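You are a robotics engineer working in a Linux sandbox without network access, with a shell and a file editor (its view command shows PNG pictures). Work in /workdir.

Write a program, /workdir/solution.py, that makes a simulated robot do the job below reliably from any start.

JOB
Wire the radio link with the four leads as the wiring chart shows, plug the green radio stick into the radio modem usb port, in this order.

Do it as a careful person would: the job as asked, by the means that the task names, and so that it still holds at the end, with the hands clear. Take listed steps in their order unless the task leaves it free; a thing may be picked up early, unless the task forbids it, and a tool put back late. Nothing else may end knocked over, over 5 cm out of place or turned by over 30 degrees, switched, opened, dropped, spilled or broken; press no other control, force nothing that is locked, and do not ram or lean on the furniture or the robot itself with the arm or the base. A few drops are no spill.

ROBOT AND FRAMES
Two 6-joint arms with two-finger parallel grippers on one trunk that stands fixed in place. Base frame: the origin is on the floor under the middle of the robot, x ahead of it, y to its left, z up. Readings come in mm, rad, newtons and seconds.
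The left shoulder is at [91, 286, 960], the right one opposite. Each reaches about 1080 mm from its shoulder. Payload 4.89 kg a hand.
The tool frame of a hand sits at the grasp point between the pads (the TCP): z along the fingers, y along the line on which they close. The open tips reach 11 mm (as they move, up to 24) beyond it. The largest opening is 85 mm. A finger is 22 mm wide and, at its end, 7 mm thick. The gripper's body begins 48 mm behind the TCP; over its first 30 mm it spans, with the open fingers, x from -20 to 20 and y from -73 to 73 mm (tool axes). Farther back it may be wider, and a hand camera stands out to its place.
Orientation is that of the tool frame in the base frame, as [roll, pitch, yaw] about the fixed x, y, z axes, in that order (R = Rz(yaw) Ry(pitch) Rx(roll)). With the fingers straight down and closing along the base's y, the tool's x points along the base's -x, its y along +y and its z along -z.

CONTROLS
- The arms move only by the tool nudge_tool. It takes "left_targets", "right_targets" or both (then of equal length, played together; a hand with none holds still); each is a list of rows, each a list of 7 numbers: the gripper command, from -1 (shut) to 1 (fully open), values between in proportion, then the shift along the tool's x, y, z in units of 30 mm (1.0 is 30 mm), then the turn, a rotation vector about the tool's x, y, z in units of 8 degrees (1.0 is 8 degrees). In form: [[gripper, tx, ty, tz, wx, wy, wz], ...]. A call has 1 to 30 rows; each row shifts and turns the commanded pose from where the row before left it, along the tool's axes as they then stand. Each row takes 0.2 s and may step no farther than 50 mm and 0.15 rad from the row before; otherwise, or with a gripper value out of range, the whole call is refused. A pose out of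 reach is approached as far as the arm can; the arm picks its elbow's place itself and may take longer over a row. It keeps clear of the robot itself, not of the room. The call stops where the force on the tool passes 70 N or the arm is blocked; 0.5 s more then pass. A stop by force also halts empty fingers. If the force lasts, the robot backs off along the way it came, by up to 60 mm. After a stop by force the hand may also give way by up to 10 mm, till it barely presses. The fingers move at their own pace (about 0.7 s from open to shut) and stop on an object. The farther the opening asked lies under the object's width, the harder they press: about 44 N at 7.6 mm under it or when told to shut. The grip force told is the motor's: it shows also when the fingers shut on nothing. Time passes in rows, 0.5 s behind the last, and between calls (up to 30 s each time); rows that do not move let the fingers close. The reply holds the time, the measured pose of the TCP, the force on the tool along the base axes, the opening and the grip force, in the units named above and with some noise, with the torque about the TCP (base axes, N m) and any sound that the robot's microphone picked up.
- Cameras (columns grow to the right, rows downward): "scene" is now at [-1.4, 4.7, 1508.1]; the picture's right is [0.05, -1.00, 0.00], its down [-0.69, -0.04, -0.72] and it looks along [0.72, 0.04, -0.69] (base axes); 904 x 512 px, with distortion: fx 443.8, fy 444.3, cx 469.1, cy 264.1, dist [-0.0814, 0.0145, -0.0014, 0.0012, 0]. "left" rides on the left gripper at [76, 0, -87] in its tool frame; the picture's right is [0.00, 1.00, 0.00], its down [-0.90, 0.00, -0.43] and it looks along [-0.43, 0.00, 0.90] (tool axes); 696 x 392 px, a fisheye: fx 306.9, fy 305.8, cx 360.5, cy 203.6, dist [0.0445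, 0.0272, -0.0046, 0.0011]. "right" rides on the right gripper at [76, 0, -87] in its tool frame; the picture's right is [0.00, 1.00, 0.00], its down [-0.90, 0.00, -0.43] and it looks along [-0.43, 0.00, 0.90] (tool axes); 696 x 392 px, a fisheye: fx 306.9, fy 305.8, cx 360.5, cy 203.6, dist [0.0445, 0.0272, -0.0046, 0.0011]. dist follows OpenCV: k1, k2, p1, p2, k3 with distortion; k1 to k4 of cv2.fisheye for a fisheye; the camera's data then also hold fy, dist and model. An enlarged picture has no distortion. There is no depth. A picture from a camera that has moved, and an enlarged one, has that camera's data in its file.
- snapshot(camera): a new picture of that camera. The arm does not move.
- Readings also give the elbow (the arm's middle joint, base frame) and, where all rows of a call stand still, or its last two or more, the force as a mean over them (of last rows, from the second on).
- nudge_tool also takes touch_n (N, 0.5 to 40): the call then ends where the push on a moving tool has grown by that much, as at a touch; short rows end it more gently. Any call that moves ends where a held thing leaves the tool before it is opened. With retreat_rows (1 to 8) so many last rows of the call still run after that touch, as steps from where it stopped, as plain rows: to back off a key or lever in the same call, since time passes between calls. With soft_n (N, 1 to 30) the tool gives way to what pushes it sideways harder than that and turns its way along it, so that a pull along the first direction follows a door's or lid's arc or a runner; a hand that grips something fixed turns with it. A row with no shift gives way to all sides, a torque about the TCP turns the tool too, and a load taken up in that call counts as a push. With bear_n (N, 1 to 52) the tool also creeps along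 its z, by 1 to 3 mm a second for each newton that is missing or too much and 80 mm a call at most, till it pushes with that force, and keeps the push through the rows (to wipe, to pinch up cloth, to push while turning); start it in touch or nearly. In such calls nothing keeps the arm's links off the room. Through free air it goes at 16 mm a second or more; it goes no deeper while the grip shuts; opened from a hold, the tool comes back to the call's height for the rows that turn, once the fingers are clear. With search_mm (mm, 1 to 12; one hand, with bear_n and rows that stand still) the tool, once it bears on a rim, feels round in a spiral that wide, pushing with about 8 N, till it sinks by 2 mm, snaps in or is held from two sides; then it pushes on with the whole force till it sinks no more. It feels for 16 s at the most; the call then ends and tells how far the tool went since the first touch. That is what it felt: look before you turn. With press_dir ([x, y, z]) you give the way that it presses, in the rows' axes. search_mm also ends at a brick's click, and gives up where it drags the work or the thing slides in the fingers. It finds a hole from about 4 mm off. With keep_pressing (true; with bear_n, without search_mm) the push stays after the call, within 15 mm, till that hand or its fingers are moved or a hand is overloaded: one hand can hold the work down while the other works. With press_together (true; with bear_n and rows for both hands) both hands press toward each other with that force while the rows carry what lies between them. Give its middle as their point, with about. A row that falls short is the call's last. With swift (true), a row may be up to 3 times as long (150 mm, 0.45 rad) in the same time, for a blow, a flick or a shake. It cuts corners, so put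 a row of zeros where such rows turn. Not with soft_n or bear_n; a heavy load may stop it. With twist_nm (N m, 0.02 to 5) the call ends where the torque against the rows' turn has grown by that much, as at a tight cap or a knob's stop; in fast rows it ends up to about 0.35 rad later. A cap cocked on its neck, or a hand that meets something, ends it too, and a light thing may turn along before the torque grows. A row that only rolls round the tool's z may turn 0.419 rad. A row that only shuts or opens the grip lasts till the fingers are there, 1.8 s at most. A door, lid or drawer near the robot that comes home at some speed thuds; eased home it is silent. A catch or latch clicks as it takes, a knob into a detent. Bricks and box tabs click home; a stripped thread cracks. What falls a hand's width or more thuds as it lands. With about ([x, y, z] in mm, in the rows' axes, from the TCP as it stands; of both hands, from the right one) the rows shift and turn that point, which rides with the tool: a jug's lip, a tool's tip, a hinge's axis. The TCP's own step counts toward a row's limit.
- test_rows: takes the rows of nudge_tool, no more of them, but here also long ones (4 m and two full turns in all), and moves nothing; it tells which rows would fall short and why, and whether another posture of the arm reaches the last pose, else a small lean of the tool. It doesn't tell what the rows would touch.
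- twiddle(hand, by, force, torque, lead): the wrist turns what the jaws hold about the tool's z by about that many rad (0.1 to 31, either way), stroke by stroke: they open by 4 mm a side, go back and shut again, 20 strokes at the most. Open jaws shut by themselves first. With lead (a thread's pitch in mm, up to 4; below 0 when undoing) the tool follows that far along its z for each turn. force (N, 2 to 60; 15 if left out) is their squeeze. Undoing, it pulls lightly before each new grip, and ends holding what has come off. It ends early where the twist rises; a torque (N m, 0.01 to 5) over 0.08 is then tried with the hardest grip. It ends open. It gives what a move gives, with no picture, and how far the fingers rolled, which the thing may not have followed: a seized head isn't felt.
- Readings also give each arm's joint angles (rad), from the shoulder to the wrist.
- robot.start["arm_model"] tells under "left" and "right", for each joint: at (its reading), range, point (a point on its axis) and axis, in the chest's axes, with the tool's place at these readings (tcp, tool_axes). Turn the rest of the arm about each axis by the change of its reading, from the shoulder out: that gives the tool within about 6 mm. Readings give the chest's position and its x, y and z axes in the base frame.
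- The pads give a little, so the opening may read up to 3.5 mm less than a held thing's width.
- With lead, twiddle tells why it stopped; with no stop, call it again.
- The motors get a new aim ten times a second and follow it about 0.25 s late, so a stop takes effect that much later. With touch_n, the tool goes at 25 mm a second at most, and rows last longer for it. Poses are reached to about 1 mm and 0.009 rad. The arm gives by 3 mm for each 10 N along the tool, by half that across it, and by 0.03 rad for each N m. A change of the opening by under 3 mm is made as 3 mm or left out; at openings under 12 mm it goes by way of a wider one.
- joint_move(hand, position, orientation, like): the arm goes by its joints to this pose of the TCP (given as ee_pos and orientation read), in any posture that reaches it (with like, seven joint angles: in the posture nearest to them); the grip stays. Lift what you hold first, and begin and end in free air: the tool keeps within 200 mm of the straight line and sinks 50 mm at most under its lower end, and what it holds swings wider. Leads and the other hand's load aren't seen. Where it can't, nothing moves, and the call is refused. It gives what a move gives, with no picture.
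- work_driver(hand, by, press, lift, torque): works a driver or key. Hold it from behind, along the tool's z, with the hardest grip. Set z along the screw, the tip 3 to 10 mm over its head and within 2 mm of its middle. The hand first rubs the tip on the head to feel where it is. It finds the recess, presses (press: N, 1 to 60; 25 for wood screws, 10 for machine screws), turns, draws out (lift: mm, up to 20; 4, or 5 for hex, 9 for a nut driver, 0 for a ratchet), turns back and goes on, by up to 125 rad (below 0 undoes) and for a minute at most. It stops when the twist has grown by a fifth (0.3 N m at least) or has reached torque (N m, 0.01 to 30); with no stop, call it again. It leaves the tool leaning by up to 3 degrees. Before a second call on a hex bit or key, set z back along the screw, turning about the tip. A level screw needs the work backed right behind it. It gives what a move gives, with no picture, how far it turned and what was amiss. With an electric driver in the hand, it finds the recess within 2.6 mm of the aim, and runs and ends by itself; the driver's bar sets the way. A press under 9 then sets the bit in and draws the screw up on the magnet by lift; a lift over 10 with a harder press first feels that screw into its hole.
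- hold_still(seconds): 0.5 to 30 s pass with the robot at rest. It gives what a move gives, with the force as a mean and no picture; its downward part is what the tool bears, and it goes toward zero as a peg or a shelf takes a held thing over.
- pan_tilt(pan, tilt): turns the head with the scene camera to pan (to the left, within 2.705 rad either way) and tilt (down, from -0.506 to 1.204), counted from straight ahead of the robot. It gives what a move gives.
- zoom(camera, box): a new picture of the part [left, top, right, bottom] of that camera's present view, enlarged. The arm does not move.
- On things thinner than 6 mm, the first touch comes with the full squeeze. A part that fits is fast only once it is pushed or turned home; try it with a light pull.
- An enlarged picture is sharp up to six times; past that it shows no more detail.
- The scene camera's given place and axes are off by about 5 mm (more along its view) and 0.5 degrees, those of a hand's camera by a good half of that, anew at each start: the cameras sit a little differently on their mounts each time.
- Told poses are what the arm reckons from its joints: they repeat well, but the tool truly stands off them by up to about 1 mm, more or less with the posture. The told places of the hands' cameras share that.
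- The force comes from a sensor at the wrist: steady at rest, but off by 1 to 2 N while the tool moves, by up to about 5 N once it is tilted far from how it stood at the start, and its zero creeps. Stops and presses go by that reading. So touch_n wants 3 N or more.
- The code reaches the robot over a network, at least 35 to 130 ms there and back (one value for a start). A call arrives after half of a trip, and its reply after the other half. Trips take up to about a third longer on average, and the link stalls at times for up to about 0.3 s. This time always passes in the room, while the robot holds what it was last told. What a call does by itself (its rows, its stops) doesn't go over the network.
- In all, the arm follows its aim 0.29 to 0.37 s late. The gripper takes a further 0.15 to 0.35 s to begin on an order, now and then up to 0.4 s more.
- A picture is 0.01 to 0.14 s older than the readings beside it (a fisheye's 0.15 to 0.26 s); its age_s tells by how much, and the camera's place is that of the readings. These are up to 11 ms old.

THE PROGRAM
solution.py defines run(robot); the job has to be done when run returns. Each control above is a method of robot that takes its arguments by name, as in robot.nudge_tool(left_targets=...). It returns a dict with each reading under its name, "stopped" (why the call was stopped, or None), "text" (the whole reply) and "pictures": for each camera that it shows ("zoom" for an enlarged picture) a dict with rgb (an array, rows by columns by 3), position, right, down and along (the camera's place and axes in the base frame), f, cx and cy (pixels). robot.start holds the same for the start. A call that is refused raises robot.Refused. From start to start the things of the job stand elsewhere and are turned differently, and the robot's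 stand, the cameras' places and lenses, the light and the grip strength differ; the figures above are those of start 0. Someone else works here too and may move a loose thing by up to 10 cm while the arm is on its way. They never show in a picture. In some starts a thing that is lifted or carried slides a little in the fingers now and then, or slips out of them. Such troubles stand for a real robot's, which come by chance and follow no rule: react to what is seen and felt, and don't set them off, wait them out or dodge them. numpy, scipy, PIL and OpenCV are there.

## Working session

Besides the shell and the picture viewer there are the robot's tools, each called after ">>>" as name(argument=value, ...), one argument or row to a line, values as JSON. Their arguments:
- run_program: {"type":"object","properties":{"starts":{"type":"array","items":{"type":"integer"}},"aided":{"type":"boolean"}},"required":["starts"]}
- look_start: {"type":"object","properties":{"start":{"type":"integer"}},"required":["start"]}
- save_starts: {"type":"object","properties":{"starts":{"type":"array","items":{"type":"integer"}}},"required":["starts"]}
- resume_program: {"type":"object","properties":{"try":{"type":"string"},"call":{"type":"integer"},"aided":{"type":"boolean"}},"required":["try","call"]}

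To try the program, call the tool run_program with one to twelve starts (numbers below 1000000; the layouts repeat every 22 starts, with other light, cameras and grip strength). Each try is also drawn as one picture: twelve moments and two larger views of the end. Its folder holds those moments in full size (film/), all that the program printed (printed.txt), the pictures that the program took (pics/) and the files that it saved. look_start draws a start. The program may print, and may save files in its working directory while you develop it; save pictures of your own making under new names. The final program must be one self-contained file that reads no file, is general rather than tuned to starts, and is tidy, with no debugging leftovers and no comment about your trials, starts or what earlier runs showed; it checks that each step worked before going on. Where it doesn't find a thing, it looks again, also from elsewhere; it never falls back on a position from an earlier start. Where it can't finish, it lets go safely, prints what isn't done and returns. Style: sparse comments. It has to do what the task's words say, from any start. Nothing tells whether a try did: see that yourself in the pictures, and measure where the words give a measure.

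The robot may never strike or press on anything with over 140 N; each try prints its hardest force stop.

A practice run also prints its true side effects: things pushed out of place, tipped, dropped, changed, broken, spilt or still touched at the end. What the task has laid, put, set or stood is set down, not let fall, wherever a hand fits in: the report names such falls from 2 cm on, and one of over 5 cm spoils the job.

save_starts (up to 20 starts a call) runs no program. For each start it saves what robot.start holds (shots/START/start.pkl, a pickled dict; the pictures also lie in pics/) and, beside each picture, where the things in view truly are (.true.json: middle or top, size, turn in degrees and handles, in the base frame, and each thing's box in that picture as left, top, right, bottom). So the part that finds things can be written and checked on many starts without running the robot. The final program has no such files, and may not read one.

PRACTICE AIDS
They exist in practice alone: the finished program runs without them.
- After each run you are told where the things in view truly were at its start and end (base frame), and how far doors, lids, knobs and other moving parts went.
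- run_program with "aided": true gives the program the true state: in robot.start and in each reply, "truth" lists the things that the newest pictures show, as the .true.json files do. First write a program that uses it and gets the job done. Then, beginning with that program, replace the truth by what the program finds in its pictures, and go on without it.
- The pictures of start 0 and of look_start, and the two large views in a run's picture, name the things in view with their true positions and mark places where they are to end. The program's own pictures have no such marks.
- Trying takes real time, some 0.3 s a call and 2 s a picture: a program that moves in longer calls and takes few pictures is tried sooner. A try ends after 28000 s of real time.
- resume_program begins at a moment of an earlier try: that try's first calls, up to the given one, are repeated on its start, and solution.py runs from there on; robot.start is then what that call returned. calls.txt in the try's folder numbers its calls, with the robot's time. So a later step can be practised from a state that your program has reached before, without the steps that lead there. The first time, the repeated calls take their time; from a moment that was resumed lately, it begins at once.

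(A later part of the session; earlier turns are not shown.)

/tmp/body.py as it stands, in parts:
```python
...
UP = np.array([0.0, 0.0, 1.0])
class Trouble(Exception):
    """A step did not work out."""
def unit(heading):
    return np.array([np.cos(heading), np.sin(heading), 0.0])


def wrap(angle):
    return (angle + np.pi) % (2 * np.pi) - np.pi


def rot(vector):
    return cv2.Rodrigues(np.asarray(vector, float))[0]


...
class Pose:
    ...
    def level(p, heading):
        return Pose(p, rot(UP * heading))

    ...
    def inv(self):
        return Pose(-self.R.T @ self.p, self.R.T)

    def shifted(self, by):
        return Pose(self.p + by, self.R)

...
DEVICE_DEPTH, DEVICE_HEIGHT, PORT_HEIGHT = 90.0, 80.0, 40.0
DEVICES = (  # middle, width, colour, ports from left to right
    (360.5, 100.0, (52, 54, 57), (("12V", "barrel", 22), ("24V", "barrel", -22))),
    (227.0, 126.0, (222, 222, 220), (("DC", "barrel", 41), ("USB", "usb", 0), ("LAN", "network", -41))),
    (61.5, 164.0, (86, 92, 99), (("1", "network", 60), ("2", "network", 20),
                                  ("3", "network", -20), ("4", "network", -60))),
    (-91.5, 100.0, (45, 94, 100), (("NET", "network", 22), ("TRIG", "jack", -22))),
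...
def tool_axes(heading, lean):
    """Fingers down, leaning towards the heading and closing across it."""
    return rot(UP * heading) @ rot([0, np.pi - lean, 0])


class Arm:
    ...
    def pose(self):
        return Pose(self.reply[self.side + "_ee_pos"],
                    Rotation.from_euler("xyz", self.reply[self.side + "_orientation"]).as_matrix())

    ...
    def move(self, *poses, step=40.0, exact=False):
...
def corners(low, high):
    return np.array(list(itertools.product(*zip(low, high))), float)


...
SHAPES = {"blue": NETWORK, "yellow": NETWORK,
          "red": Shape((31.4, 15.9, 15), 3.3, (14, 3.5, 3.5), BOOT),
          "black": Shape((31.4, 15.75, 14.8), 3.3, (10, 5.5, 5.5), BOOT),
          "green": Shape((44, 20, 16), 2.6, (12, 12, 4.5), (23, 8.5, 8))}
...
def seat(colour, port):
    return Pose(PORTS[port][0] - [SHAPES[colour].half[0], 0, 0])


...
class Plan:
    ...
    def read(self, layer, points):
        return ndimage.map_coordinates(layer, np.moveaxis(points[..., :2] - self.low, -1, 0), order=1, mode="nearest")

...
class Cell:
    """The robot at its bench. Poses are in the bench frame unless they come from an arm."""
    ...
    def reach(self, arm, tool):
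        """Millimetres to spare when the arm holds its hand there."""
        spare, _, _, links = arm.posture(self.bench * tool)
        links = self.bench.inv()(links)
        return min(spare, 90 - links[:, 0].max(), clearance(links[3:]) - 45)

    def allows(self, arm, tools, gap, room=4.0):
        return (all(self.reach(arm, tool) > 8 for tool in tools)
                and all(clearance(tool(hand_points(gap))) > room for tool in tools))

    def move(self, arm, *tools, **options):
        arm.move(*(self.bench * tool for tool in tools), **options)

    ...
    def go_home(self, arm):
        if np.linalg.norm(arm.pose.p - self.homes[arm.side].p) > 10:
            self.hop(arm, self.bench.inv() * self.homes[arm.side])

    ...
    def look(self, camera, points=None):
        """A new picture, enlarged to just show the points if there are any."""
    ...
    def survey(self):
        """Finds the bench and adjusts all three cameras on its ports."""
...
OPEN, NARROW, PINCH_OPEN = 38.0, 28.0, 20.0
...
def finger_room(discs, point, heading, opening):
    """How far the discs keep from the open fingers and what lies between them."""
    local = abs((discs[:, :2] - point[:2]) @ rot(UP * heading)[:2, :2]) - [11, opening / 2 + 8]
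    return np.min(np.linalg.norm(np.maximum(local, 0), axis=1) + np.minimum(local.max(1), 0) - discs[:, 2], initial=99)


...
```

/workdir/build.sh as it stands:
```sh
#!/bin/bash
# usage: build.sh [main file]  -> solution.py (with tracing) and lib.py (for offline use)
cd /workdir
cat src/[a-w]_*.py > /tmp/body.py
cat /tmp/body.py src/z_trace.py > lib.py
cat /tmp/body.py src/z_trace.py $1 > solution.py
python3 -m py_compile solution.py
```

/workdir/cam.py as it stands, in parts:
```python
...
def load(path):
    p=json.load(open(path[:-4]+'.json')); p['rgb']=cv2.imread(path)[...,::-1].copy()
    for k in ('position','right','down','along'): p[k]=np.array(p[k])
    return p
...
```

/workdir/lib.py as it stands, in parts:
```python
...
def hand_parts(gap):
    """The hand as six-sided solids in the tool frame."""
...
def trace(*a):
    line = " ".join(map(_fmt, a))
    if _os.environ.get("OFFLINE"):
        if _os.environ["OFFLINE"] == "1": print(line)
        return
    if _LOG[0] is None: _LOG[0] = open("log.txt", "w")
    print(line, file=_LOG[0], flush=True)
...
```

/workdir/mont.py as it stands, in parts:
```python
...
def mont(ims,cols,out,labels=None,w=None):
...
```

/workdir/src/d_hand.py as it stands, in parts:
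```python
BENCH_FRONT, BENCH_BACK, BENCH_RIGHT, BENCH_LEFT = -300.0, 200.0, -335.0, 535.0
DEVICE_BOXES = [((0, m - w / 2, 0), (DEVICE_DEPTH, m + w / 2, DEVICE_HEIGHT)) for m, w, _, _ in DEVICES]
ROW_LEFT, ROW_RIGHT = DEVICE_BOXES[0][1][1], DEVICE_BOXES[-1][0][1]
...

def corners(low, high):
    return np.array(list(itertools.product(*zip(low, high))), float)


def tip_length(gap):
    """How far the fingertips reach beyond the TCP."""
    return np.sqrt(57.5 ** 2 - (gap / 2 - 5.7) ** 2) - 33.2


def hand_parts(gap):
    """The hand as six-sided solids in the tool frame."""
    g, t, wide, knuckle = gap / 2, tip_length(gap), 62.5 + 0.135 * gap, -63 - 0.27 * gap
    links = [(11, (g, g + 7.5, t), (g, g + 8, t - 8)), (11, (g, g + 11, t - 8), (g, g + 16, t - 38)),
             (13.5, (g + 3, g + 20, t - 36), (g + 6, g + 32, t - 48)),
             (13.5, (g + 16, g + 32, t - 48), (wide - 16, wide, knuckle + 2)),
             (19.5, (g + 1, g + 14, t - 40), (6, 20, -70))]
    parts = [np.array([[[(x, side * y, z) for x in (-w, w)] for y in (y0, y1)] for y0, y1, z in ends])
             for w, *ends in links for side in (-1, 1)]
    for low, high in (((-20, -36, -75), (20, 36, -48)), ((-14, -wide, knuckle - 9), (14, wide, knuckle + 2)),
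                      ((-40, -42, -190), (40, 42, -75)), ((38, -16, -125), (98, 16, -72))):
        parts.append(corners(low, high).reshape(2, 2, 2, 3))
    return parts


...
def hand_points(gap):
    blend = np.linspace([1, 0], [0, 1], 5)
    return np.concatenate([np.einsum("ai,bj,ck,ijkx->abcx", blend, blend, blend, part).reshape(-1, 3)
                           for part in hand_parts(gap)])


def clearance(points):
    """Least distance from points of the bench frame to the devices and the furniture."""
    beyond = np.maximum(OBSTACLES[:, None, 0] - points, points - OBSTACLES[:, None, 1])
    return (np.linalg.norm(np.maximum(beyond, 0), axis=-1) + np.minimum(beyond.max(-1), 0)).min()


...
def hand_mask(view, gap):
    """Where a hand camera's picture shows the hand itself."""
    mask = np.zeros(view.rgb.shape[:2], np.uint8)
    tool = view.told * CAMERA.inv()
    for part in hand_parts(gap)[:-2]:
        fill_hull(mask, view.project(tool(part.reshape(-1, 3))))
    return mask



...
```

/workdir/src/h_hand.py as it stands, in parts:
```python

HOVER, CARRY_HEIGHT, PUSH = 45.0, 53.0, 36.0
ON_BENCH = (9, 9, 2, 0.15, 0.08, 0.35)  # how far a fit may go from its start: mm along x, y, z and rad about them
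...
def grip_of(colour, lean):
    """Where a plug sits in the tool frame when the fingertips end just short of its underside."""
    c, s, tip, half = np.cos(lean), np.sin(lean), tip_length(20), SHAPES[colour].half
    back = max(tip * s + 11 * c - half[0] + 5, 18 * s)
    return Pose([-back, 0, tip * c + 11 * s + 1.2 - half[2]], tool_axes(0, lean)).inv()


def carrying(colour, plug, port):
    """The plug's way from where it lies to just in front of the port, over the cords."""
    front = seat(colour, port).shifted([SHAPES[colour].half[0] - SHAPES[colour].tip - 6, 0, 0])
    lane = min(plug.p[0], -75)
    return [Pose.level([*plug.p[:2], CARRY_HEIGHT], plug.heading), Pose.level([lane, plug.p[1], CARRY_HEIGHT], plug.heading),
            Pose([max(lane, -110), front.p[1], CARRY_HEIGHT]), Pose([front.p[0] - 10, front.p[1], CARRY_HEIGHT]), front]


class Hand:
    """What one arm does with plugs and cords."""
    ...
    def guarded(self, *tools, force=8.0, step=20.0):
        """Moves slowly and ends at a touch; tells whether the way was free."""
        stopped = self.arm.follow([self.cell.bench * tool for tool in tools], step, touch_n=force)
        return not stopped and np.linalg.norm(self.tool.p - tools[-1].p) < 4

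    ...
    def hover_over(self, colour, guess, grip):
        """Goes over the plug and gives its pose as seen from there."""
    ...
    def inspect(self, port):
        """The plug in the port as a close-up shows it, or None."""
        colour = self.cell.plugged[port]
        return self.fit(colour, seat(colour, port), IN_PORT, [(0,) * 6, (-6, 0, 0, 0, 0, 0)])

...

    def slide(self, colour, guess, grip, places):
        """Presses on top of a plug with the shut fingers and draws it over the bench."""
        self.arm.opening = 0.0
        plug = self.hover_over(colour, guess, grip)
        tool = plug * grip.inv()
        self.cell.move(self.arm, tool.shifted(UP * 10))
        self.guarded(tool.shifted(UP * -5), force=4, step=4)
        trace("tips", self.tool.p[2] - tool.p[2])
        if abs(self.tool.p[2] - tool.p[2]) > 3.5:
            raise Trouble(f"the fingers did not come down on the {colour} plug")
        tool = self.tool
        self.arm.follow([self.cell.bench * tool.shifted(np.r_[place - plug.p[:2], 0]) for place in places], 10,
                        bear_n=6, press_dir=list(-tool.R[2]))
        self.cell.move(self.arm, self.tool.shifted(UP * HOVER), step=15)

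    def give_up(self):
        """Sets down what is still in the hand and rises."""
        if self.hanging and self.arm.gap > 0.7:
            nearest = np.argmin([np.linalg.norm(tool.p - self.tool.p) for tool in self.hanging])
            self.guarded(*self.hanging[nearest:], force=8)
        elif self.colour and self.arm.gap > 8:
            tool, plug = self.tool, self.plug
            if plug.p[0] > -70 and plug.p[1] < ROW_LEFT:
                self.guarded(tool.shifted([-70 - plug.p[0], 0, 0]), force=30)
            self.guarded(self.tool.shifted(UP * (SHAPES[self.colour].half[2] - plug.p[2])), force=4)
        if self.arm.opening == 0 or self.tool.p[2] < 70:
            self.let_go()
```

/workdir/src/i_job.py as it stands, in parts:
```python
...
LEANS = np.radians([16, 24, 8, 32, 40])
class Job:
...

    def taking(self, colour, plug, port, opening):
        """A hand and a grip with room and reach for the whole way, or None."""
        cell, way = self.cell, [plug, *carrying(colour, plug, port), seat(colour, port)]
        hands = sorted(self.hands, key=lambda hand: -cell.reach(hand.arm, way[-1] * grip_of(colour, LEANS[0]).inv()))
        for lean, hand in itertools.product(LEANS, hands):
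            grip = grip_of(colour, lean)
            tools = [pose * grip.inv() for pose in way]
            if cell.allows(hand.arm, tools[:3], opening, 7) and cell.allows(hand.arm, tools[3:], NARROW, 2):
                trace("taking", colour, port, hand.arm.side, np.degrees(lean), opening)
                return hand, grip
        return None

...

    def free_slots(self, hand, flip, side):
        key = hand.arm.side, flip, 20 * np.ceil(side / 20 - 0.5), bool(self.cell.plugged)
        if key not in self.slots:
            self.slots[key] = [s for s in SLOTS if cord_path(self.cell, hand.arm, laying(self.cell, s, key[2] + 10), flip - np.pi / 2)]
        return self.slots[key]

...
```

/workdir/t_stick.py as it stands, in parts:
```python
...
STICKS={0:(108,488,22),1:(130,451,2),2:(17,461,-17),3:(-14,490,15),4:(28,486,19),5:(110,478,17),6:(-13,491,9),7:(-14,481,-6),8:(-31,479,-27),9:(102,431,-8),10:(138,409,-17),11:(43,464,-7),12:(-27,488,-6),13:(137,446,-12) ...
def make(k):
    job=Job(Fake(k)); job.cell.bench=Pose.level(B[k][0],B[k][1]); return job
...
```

View /workdir/v/a.png

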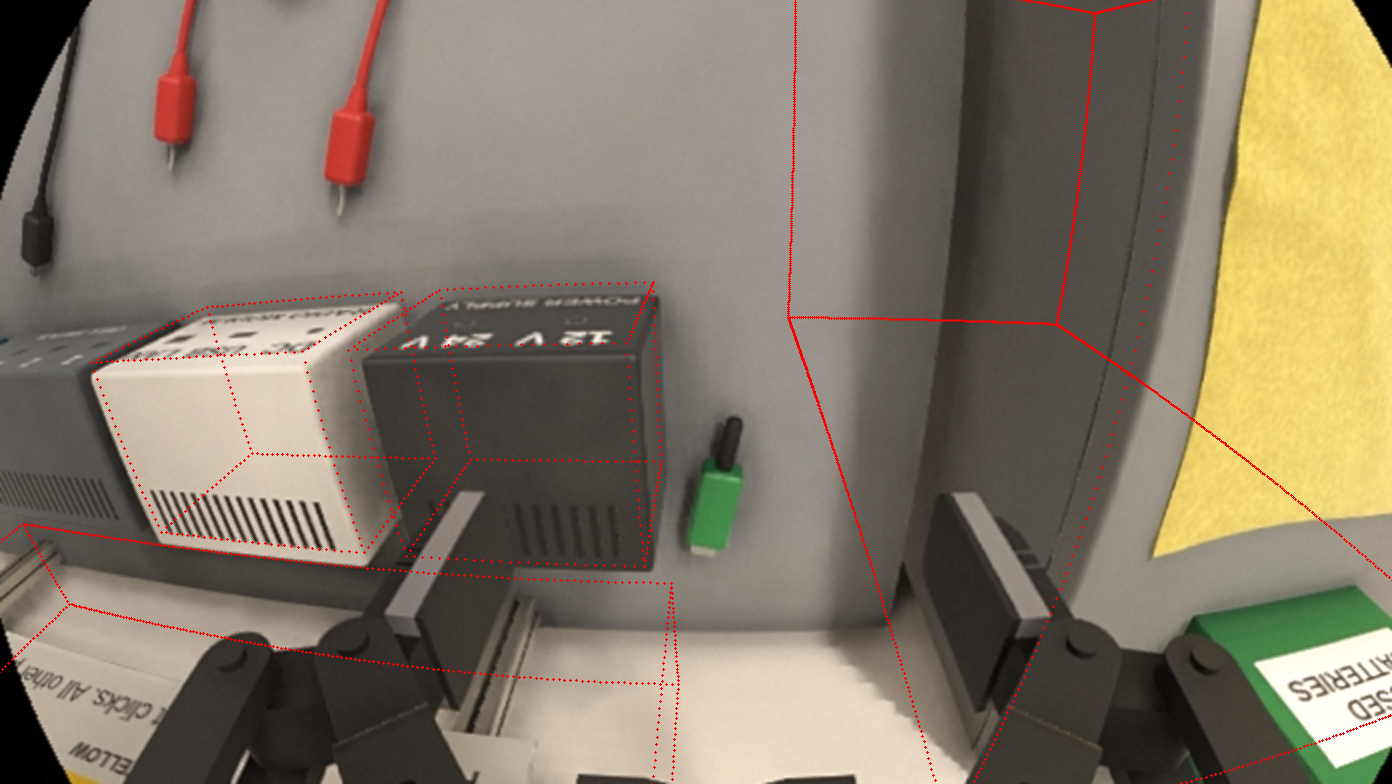

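```bash
cd /workdir && python3 - <<'EOF'
p='src/d_hand.py'; s=open(p).read()
old=s[s.index("DEVICE_BOXES ="):s.index("def corners")]
new='''DEVICE_BOXES = [((0, m - w / 2, 0), (DEVICE_DEPTH, m + w / 2, h)) for (m, w, _, _), h in zip(DEVICES, (75, 80, 80, 80, 80))]
ROW_LEFT, ROW_RIGHT = DEVICE_BOXES[0][1][1], DEVICE_BOXES[-1][0][1]
FURNITURE = [((172, -160, 94), (260, 411, 420)), ((172, -120, 0), (260, 368, 420)),  # the chart and its posts
             ((-330, 563, -800), (260, 1100, 112)), ((40, 600, 0), (260, 1100, 270)),  # the drawer unit and its bins
             ((210, -2000, -800), (400, 2000, 2000))]  # the wall
OBSTACLES = np.array(DEVICE_BOXES + FURNITURE, float)


'''
s=s.replace(old,new); open(p,'w').write(s)

p='src/h_hand.py'; s=open(p).read()
s=s.replace('''def carrying(colour''','''def behind(colour, end, lean, tilt, aside):
    """Where a plug lies in the tool frame when the outside of the shut fingers touches one of its ends."""
    shape = SHAPES[colour]
    axes = rot([0, -lean, 0]) @ rot([-tilt, 0, 0]) @ tool_axes(-np.pi / 2, 0)
    edge = np.array([[-11, -7.5, tip_length(0)], [11, -7.5, tip_length(0)]]) @ axes.T
    touch = np.array([(shape.tip if end == 0 else -shape.end) + 8 * np.tan(lean + 0.25), aside, 2 - shape.half[2]])
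    tool = Pose(touch - [*edge.mean(0)[:2], edge[:, 2].min()], axes)
    return (Pose.level([0, 0, 0], end) * tool).inv()


def backing(plug, end, turn):
    """The poses of a plug as it is shoved along an arc, away from one of its ends."""
    bend, step = Pose.level([0, 0, 0], turn / 6), Pose(-unit(end) * STROKE / 3)
    return list(itertools.accumulate([plug * step.inv(), step] + [bend * step * bend] * 3, Pose.__mul__))


def carrying(colour''')
s=s.replace("HOVER, CARRY_HEIGHT, PUSH = 45.0, 53.0, 36.0","HOVER, CARRY_HEIGHT, PUSH, STROKE = 45.0, 53.0, 36.0, 39.0")
old=s[s.index("    def slide("):s.index("    def give_up")]
new='''    def shove(self, colour, way, grip):
        """Comes down behind a plug with the fingers shut and pushes it along the way."""
        tools = [plug * grip.inv() for plug in way]
        if not self.cell.allows(self.arm, tools, 0, 0.5):
            raise Trouble(f"there is no room for the hand at the {colour} plug")
        self.cell.move(self.arm, tools[0].shifted(UP * HOVER), tools[0].shifted(UP * 22), exact=True)
        if not self.guarded(*tools, force=5, step=5):
            raise Trouble(f"something is in the way of the {colour} plug")
        self.cell.move(self.arm, tools[-1].shifted((tools[-2].p - tools[-1].p) / 2), step=10)

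'''
s=s.replace(old,new); open(p,'w').write(s)

p='src/i_job.py'; s=open(p).read()
old=s[s.index("    def taking"):s.index("    def free_slots")]
new='''    def taking(self, colour, plug, port, opening, room):
        """A hand and a grip with room and reach for the whole way, or None."""
        cell, way = self.cell, [plug, *carrying(colour, plug, port), seat(colour, port)]
        hands = sorted(self.hands, key=lambda hand: -cell.reach(hand.arm, way[-1] * grip_of(colour, LEANS[0]).inv()))
        for lean, hand in itertools.product(LEANS, hands):
            grip = grip_of(colour, lean)
            tools = [pose * grip.inv() for pose in way]
            if cell.allows(hand.arm, tools[:3], opening, room) and cell.allows(hand.arm, tools[3:], NARROW, 2):
                trace("taking", colour, port, hand.arm.side, np.degrees(lean), opening)
                return hand, grip
        return None

    def shoving(self, colour, plug):
        """A hand, its place at the plug, the end pushed on and the turn that bring the plug nearer to the open."""
        x, y, _ = plug.p
        goal = [-130, ROW_LEFT + 65] if y > ROW_LEFT - 60 else [-130, np.clip(y, -200, 300)]
        heading = np.arctan2(y - goal[1], x - goal[0]) + np.clip((y - goal[1]) / 250, -0.15, 0.15)
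        end = 0 if abs(wrap(heading - plug.heading)) < np.pi / 2 else np.pi
        wanted, found = np.clip(wrap(heading - plug.heading - end), -0.27, 0.27), []
        for turn, hand in itertools.product((wanted, 0, -0.27, 0.27), self.hands):
            way = backing(plug, end, turn)
            for lean, tilt, aside in itertools.product((0, 0.15, 0.3, 0.45, 0.6), (0, 0.17, 0.35, -0.17), (0, 4)):
                grip = behind(colour, end, lean, tilt, aside)
                tools = [pose * grip.inv() for pose in way[::2]]
                tools.append(tools[0].shifted(UP * HOVER))
                if all(self.cell.reach(hand.arm, tool) > 9 for tool in tools):
                    room = min(clearance(tool(hand_points(0))) for tool in tools)
                    merit = min(room, 8) - 5 * lean - 6 * abs(tilt) - 0.2 * aside - 10 * abs(turn - wanted)
                    if room > 1.5:
                        found.append((merit, hand, grip, end, turn, (room, lean, tilt, aside, turn)))
        if not found:
            raise Trouble(f"no hand can get at the {colour} plug")
        trace("shoving", plug.p[:2], np.degrees(plug.heading), *max(found, key=lambda f: f[0])[5])
        return max(found, key=lambda f: f[0])[1:5]

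    def plug_in(self, colour, plug, port, discs):
        """Takes the plug to the port; where the hand has no room for that, first shoves the plug into the open."""
        for _ in range(12):
            roomy = finger_room(discs, plug.p, plug.heading, OPEN) > 3
            opening, guess = OPEN if roomy else 2 * SHAPES[colour].half[1] + 12, plug
            taking = self.taking(colour, plug, port, opening, 6)
            hand, grip, *arc = taking or self.shoving(colour, plug)
            hand.arm.opening = opening if taking else 0.0
            plug = hand.hover_over(colour, guess, grip)
            if np.linalg.norm(plug.p - guess.p) > 5 or abs(wrap(plug.heading - guess.heading)) > (0.2 if taking else 0.08):
                continue
            if taking:
                hand.plug_in(colour, plug, grip, port)
                return hand.inspect(port)
            way = backing(plug, *arc)
            hand.shove(colour, way, grip)
            plug = way[-1]
        raise Trouble(f"the {colour} plug could not be brought within reach")

'''
s=s.replace(old,new); open(p,'w').write(s)
EOF
./build.sh; cat > t_stick3.py <<'EOF'
from t_stick import *
log=[]
lib.trace=lambda *a: log.append(" ".join(map(lib._fmt,a)))
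Hand.plug_in=lambda *a: None; Hand.shove=lambda *a: None; Hand.inspect=lambda *a: True; Hand.hover_over=lambda s,c,p,g: p
for k,(a,s,h) in STICKS.items():
    job=make(k); log.clear(); t=time.time()
    try: job.plug_in('green',Pose.level([a,s,8],np.radians(h)),'USB',np.zeros((0,3)))
    except Trouble as e: log.append(str(e))
    print(k,round(time.time()-t,1),' | '.join(l.replace('shoving ','').replace('taking green USB left','T').replace('.00','').replace('.0','') for l in log))
EOF
python3 t_stick3.py
```

```text
0 0.0 T 16 38
1 0.1 no hand can get at the green plug
2 0.0 T 32 38
3 0.0 T 16 38
4 0.0 T 16 38
5 0.0 T 16 38
6 0.0 T 16 38
7 0.0 T 16 38
8 0.0 T 8 38
9 0.3 no hand can get at the green plug
10 0.2 no hand can get at the green plug
11 0.8 [43 464] -7 13.49 0.15 -0.17 0 01 | T 24 38
12 1.1 [-27 488] -6 1.80 0 -0.17 0 0.27 | T 16 38
13 0.1 no hand can get at the green plug
14 0.0 T 16 38
15 0.9 [48 436] -14 2.18 0.30 0.17 0 -0.12 | T 32 38
16 1.2 [22 448] -4 11.40 0.30 0 0 -0.22 | T 16 38
17 1.1 [-1 459] 12 9.76 0.15 -0.17 0 -0.27 | T 16 38
18 0.1 no hand can get at the green plug
19 1.0 [15 479] 13 2.86 0.60 -0.17 0 -0.19 | T 16 38
20 0.3 no hand can get at the green plug
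21 1.2 [-9 438] 17 6.25 0 0 4 -0.27 | T 16 38
```

```bash
cd /workdir && cat > t_stick4.py <<'EOF'
from t_stick import *
def behind2(lean,tilt,aside,yaw,side):
    shape=SHAPES['green']
    axes = rot([0, -lean, 0]) @ rot([-tilt, 0, 0]) @ tool_axes(side*np.pi / 2, 0)
    edge = np.array([[-11, side*7.5, tip_length(0)], [11, side*7.5, tip_length(0)]]) @ axes.T
    touch = np.array([8 * np.tan(lean + 0.25), aside, -6])
    tool = Pose(touch - [*edge.mean(0)[:2], edge[:, 2].min()], axes)
    return Pose.level([shape.tip,0,0],yaw)*tool
def worst(tool):
    pts=tool(hand_points(0))
    beyond = np.maximum(OBSTACLES[:, None, 0] - pts, pts - OBSTACLES[:, None, 1])
    d=(np.linalg.norm(np.maximum(beyond, 0), axis=-1) + np.minimum(beyond.max(-1), 0))
    i,j=np.unravel_index(d.argmin(),d.shape); return int(i),int(j//125)
for k in (1,9,10,13,18,20):
    a,s,h=STICKS[k]; job=make(k); c=job.cell; arm=c.arms['left']; plug=Pose.level([a,s,8],np.radians(h)); out=[]
    for lean,tilt,aside,yaw,side in itertools.product((15,22,30,37,45),(-20,-10,0,10,20),(0,5),(0,-12,12),(-1,1)):
        g=behind2(*np.radians([lean,tilt]),aside,np.radians(yaw),side)
        tools=[plug*Pose([8,0,0])*g,plug*Pose([-20,0,0])*g,(plug*Pose([8,0,0])*g).shifted(UP*25)]
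        r=min(c.reach(arm,t) for t in tools)
        cl=[clearance(t(hand_points(0))) for t in tools]
        out.append((round(min(min(cl),r-6)),round(min(cl)),round(r),lean,tilt,aside,yaw,side,worst(tools[int(np.argmin(cl))])))
    print(k,(a,s,h),*sorted(out,reverse=True)[:3],'\n     yaw0',*sorted([o for o in out if o[6]==0],reverse=True)[:2])
EOF
python3 t_stick4.py
```

```text
1 (130, 451, 2) (0, 0, 6, 45, -10, 5, -12, -1, (0, 12)) (-3, -3, 3, 45, 0, 0, 0, -1, (0, 12)) (-4, -4, 10, 45, -10, 0, -12, -1, (0, 12)) 
     yaw0 (-3, -3, 3, 45, 0, 0, 0, -1, (0, 12)) (-5, -5, 3, 45, 0, 0, 0, 1, (0, 13))
9 (102, 431, -8) (1, 2, 7, 45, 0, 5, -12, -1, (0, 12)) (0, 0, 12, 45, 0, 0, -12, -1, (0, 12)) (-2, 1, 4, 45, 10, 0, 0, -1, (7, 13)) 
     yaw0 (-2, 1, 4, 45, 10, 0, 0, -1, (7, 13)) (-4, -4, 11, 30, 0, 0, 0, 1, (0, 12))
10 (138, 409, -17) (-4, -4, 3, 37, 20, 5, 12, 1, (5, 6)) (-4, -4, 3, 37, 20, 5, 12, -1, (5, 7)) (-8, -8, 2, 37, 20, 0, 12, 1, (5, 6)) 
     yaw0 (-15, -15, 7, 37, 10, 5, 0, 1, (5, 6)) (-15, -15, 7, 37, 10, 5, 0, -1, (5, 7))
13 (137, 446, -12) (0, 6, 6, 37, 0, 0, 0, -1, (0, 12)) (0, 3, 6, 37, 0, 5, 0, -1, (7, 13)) (-1, 7, 5, 37, 10, 5, 12, 1, (0, 13)) 
     yaw0 (0, 6, 6, 37, 0, 0, 0, -1, (0, 12)) (0, 3, 6, 37, 0, 5, 0, -1, (7, 13))
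18 (100, 473, -17) (6, 8, 12, 22, -20, 5, -12, -1, (0, 12)) (5, 5, 19, 30, -20, 5, -12, -1, (0, 12)) (5, 5, 16, 22, -20, 0, -12, -1, (0, 12)) 
     yaw0 (0, 2, 6, 30, -10, 0, 0, -1, (7, 13)) (0, 0, 36, 37, -20, 5, 0, -1, (0, 12))
20 (100, 432, -12) (2, 2, 10, 45, 0, 0, -12, -1, (0, 12)) (2, 2, 9, 30, 10, 0, 12, 1, (0, 12)) (2, 2, 9, 30, 10, 0, 12, -1, (0, 12)) 
     yaw0 (-3, -3, 10, 45, 10, 0, 0, -1, (7, 13)) (-3, -3, 6, 45, 10, 5, 0, 1, (0, 13))
```

```bash
cd /workdir && cat > src/x_hand.py <<'EOF'

def run(robot):
    import pickle
    cell = Cell(robot)
    cell.survey()
    arm = cell.arms["left"]
    out = []
    cell.go_home(cell.arms["right"])
    for heading, opening in ((0, 0), (0, 32), (-np.pi / 2, 0)):
        arm.opening = opening
        arm.move(Pose([520, 60, 1050], rot([0, 0.75, 0]) @ tool_axes(heading, 0) if 0 else rot([0, -0.7, 0]) @ rot([0, 1.4, 0]) @ tool_axes(heading, 0)))
        pts = cell.bench.inv()(arm.pose(corners((-110, -110, -210), (110, 110, 30))))
        v = cell.look("scene", pts)
        out.append((v.rgb, v.pose.p, v.pose.R, v.focal, v.centre, arm.pose.p, arm.pose.R, arm.gap))
    pickle.dump(out, open("hand.pkl", "wb"))
EOF
sed -i 's/arm.move(Pose(\[520, 60, 1050\].*/arm.move(Pose([560, 150, 1060], rot([0, 0.55, 0]) @ tool_axes(heading, 0)))/' src/x_hand.py; ./build.sh src/x_hand.py
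```

```text
(no output)
```

>>> run_program(
  starts=[7],
)

```text
start 7: the program ran to its end; ended at 58 s after 34 calls; force stops 0; side effects: none; picture: runs/016_start7/film.png
truly, at the start (base frame, mm): blue network lead middle [719.0, 354.0, 743.0]; blue network plug middle [815.0, 423.0, 747.0], turned -81.0 degrees; blue network plug middle [832.0, 320.0, 747.0], turned -81.0 degrees; red trigger lead middle [716.0, 227.0, 743.0]; red trigger plug middle [831.0, 259.0, 747.0], turned -100.0 degrees; red trigger plug middle [812.0, 156.0, 747.0], turned -100.0 degrees; black power lead middle [701.0, 38.0, 743.0]; black power plug middle [818.0, 47.0, 747.0], turned -112.0 degrees; black power plug middle [779.0, -50.0, 747.0], turned -112.0 degrees; yellow network lead middle [690.0, -214.0, 743.0]; yellow network plug middle [765.0, -122.0, 747.0], turned -65.0 degrees; yellow network plug middle [809.0, -217.0, 747.0], turned -65.0 degrees; green radio stick middle [876.0, 482.0, 748.0], turned -96.0 degrees; yellow cleaning cloth middle [819.0, 708.0, 851.0], its own corners [[948.0, 849.0, 851.0], [688.0, 839.0, 851.0], [695.0, 576.0, 851.0], [954.0, 586.0, 852.0]], 100% lying open
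truly, at the end (base frame, mm): blue network lead middle [719.0, 354.0, 743.0]; blue network plug middle [815.0, 423.0, 747.0], turned -81.0 degrees; blue network plug middle [832.0, 320.0, 747.0], turned -81.0 degrees; red trigger lead middle [716.0, 227.0, 743.0]; red trigger plug middle [831.0, 259.0, 747.0], turned -100.0 degrees; red trigger plug middle [812.0, 156.0, 747.0], turned -100.0 degrees; black power lead middle [701.0, 38.0, 743.0]; black power plug middle [818.0, 47.0, 747.0], turned -112.0 degrees; black power plug middle [779.0, -50.0, 747.0], turned -112.0 degrees; yellow network lead middle [690.0, -214.0, 743.0]; yellow network plug middle [765.0, -122.0, 747.0], turned -65.0 degrees; yellow network plug middle [809.0, -217.0, 747.0], turned -65.0 degrees; green radio stick middle [876.0, 482.0, 748.0], turned -96.0 degrees; radio modem usb port middle [901.0, 227.0, 780.0], turned -90.0 degrees
```

```bash
cd /workdir && cat > t_hand.py <<'EOF'
import os,sys,pickle,glob; os.environ['OFFLINE']='0'
from lib import *; from mont import mont
ims=[]
for rgb,p,R,f,c,tp,tR,gap in pickle.load(open('runs/016_start7/hand.pkl','rb')):
    im=rgb[...,::-1].copy(); im=np.uint8(255*(im/255.)**0.6); cam=Pose(p,R).inv(); tool=Pose(tp,tR)
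    for part in hand_parts(gap):
        P=part.reshape(-1,3)
        for i,j in itertools.combinations(range(8),2):
            if bin(i^j).count('1')==1:
                q=cam(tool(P[[i,j]])); u=q[:,:2]/q[:,2:]*f+c
                cv2.line(im,tuple(np.int32(u[0]*16)),tuple(np.int32(u[1]*16)),(0,0,255),1,cv2.LINE_AA,4)
    ims.append(im); print(im.shape)
mont(ims[1:],2,'v/a.png',None,750)
EOF
python3 t_hand.py
```

```text
(513, 904, 3)
(513, 904, 3)
(513, 904, 3)
```

View /workdir/v/a.png

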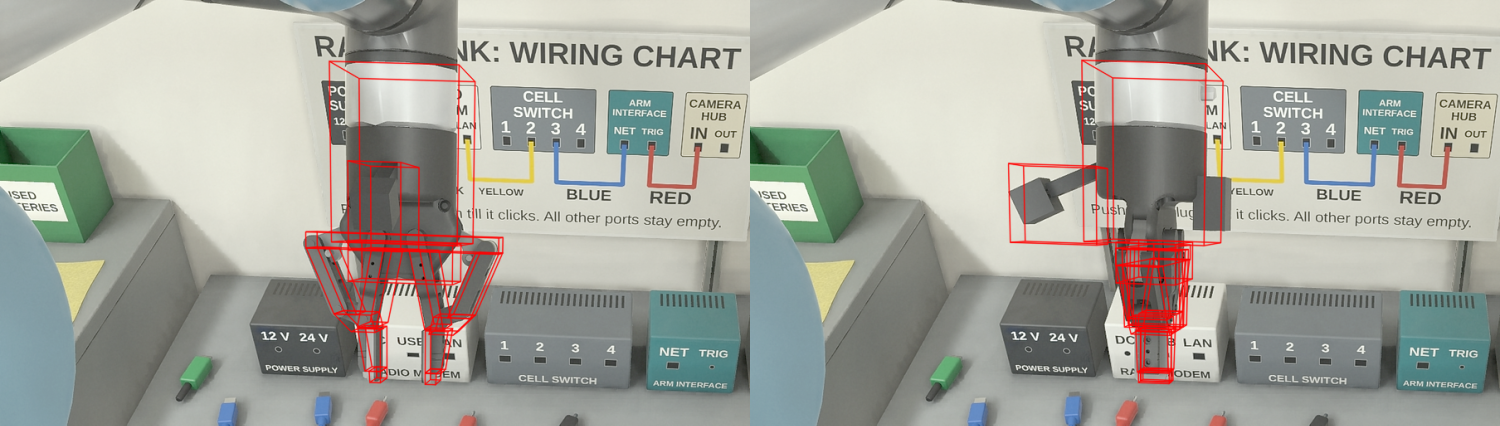

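```bash
cd /workdir && cat > t_hand.py <<'EOF'
import os,sys,pickle,glob; os.environ['OFFLINE']='0'
from lib import *; from mont import mont
ims=[]; S=3.0
for k,(rgb,p,R,f,c,tp,tR,gap) in enumerate(pickle.load(open('runs/016_start7/hand.pkl','rb'))):
    im=rgb[...,::-1].copy(); im=np.uint8(255*(im/255.)**0.55); cam=Pose(p,R).inv(); tool=Pose(tp,tR)
    u=np.arange(-110*(k==2)-75*(k<2),75,1/S); z=np.arange(-200,32,1/S)
    U,Z=np.meshgrid(u,z)
    P=np.stack([-U,0*U,Z] if k==2 else [0*U,U,Z],-1)
    q=cam(tool(P)); m=np.float32(q[...,:2]/q[...,2:]*f+c)
    o=cv2.remap(im,m[...,0],m[...,1],cv2.INTER_CUBIC)
    for a in range(-100,80,20):
        for b in range(-200,31,20): cv2.drawMarker(o,(int((a-u[0])*S),int((b-z[0])*S)),(0,0,255) if a and b else (255,0,0),0,5)
    print(tool.inv()(p).round())
    ims.append(o)
cv2.imwrite('v/a.png',np.hstack(ims))
EOF
python3 t_hand.py
```

```text
[ 724. -141.  -96.]
[ 724. -142.  -94.]
[-141. -724.  -96.]
```

View /workdir/v/a.png

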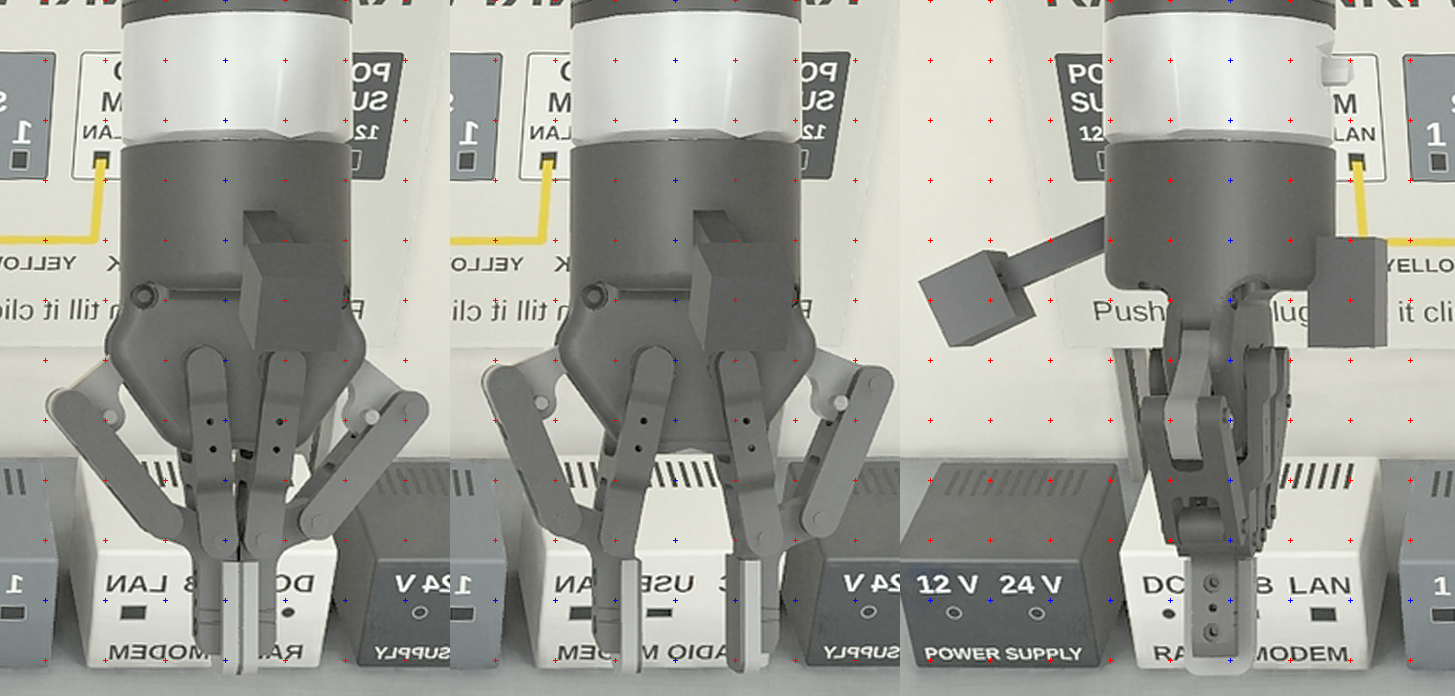

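```bash
cd /workdir && python3 - <<'EOF'
p='src/d_hand.py'; s=open(p).read()
old=s[s.index("def hand_parts"):s.index("def clearance")]
new='''def solid(*ends):
    """A six-sided solid from its two ends, each as (half its size along x, least y, most y, z)."""
    return np.array([[[(x, y, z) for x in (-w, w)] for y in (y0, y1)] for w, y0, y1, z in ends], float)


def finger_parts(gap):
    """The fingers, their links and the palm in the tool frame."""
    g, t, wide, knuckle = gap / 2, tip_length(gap), 62.5 + 0.135 * gap, -63 - 0.27 * gap
    half = [solid((11, g, g + 7.5, t), (11, g, g + 7.5, t - 38)),
            solid((8, g, g + 14, t - 6), (8, g, g + 15.5, t - 38)),
            solid((13.5, g + 3, g + 20, t - 38), (13.5, g + 6, g + 32, t - 48)),
            solid((13.5, g + 16, g + 32, t - 48), (13.5, wide - 16, wide, knuckle + 2)),
            solid((13.5, 30, wide, knuckle + 2), (13.5, 30, wide, knuckle - 8)),
            solid((19.5, g + 1, g + 14, t - 38), (19.5, 6, 20, -80)),
            solid((20, 0, 22, -48), (20, 0, 44, -84)), solid((20, 0, 44, -84), (20, 0, 40, -105))]
    return half + [part * [1, -1, 1] for part in half]


@functools.lru_cache
def hand_points(gap):
    """Points all over the hand: the fingers, the round body, the camera on its bracket and the block opposite."""
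    body = [solid((38.5, 0, 0, -104), (38.5, 0, 0, -200)) @ rot(UP * turn) for turn in np.arange(6) * np.pi / 6]
    extras = [corners(*box).reshape(2, 2, 2, 3) for box in
              (((68, -12, -118), (100, 12, -84)), ((38, -6, -128), (70, 6, -104)), ((-56, -20, -122), (-30, 20, -83)))]
    blend = np.linspace([1, 0], [0, 1], 5)
    points = np.einsum("ai,bj,ck,nijkx->nabcx", blend, blend, blend[::2], finger_parts(gap) + body + extras)
    return np.unique(points.reshape(-1, 3).round(1), axis=0)


'''
s=s.replace(old,new).replace("for part in hand_parts(gap)[:-2]:","for part in finger_parts(gap):"); open(p,'w').write(s)
EOF
./build.sh; cat > t_stick4.py <<'EOF'
from t_stick import *
from scipy.optimize import differential_evolution as de
print(hand_points(0).shape)
def margin(c,arm,tools,gap):
    return min(clearance(t(hand_points(gap))) for t in tools), min(c.reach(arm,t) for t in tools), min(t(hand_points(gap))[:,2].min() for t in tools)
def push(plug,x):
    lean,tilt,yaw=np.radians(x[:3]); aside=x[3]
    axes = rot([0, -lean, 0]) @ rot([-tilt, 0, 0]) @ tool_axes(-np.pi / 2, 0)
    edge = np.array([[-11, -7.5, tip_length(0)], [11, -7.5, tip_length(0)]]) @ axes.T
    g=Pose.level([34,0,0],yaw)*Pose(np.array([4+8*np.tan(lean),aside,-6]) - [*edge.mean(0)[:2], edge[:, 2].min()], axes)
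    return [plug*Pose([6,0,0])*g,plug*Pose([-25,0,0])*g,(plug*Pose([6,0,0])*g).shifted(UP*14)],0
def direct(plug,x):
    lean,roll,yaw=np.radians(x[:3])
    t=plug*Pose([x[3],0,x[4]],rot([-roll,0,0])@rot(UP*yaw))*grip_of('green',lean).inv()
    return [t,t.shifted(UP*18)],30
def antenna(plug,x):
    lean,roll,yaw=np.radians(x[:3]); gap=17
    axes = rot([-roll,0,0]) @ tool_axes(yaw, lean)
    ends = corners((-11,-gap/2-7.5,tip_length(gap)),(11,gap/2+7.5,tip_length(8))) @ axes.T
    inner = corners((-11,0,tip_length(8)),(11,0,tip_length(8))) @ axes.T
    p = np.array([-25-x[3]-inner[:,0].max(),0,-7-ends[:,2].min()]); n=axes[:,1]
    p[1] = -((p-[-36,0,0])@n)/n[1]
    t=plug*Pose(p,axes)
    return [t,t.shifted(UP*14)],gap
fam={'push':(push,[(0,45),(-20,20),(-10,10),(-5,5)]),'direct':(direct,[(0,45),(-4,4),(-10,10),(-8,8),(0,4)]),'antenna':(antenna,[(0,45),(-12,12),(-25,25),(0,4)])}
for k in (1,9,10,13,18,20):
    a,s,h=STICKS[k]; job=make(k); c=job.cell; arm=c.arms['left']; plug=Pose.level([a,s,8],np.radians(h))
    for name,(f,b) in fam.items():
        def cost(x):
            cl,r,low=margin(c,arm,*f(plug,x)); return -min(cl,r-2)
        r=de(cost,b,maxiter=14,popsize=8,seed=0,polish=False)
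        print(k,name,round(-r.fun,1),r.x.round().astype(int),end=' | ')
    print()
EOF
python3 t_stick4.py
```

```text
(1388, 3)
1 push 3.3 [39  1  9 -1] | 1 direct 7.5 [27  4  8  4  4] | 1 antenna 10.4 [ 44  10 -20   4] | 
9 push 9.7 [37  8  8  4] | 9 direct -6.4 [14  2 10  8  3] | 9 antenna 8.1 [ 45  12 -18   4] | 
10 push -4.3 [41 18  0  5] | 10 direct 8.2 [21  4  7  7  3] | 10 antenna -1.9 [ 36  11 -24   1] | 
13 push 9.6 [35  4 10 -3] | 13 direct 13.8 [22  4  9  8  3] | 13 antenna 15.9 [ 20  10 -16   3] | 
18 push 8.8 [ 25 -11   9  -5] | 18 direct 11.5 [31 -2  4 -8  4] | 18 antenna 14.9 [ 20 -10 -12   2] | 
20 push 10.2 [31  3  1  5] | 20 direct -7.1 [ 6 -2  9  8  1] | 20 antenna 11.5 [ 45  11 -14   4] | 
```

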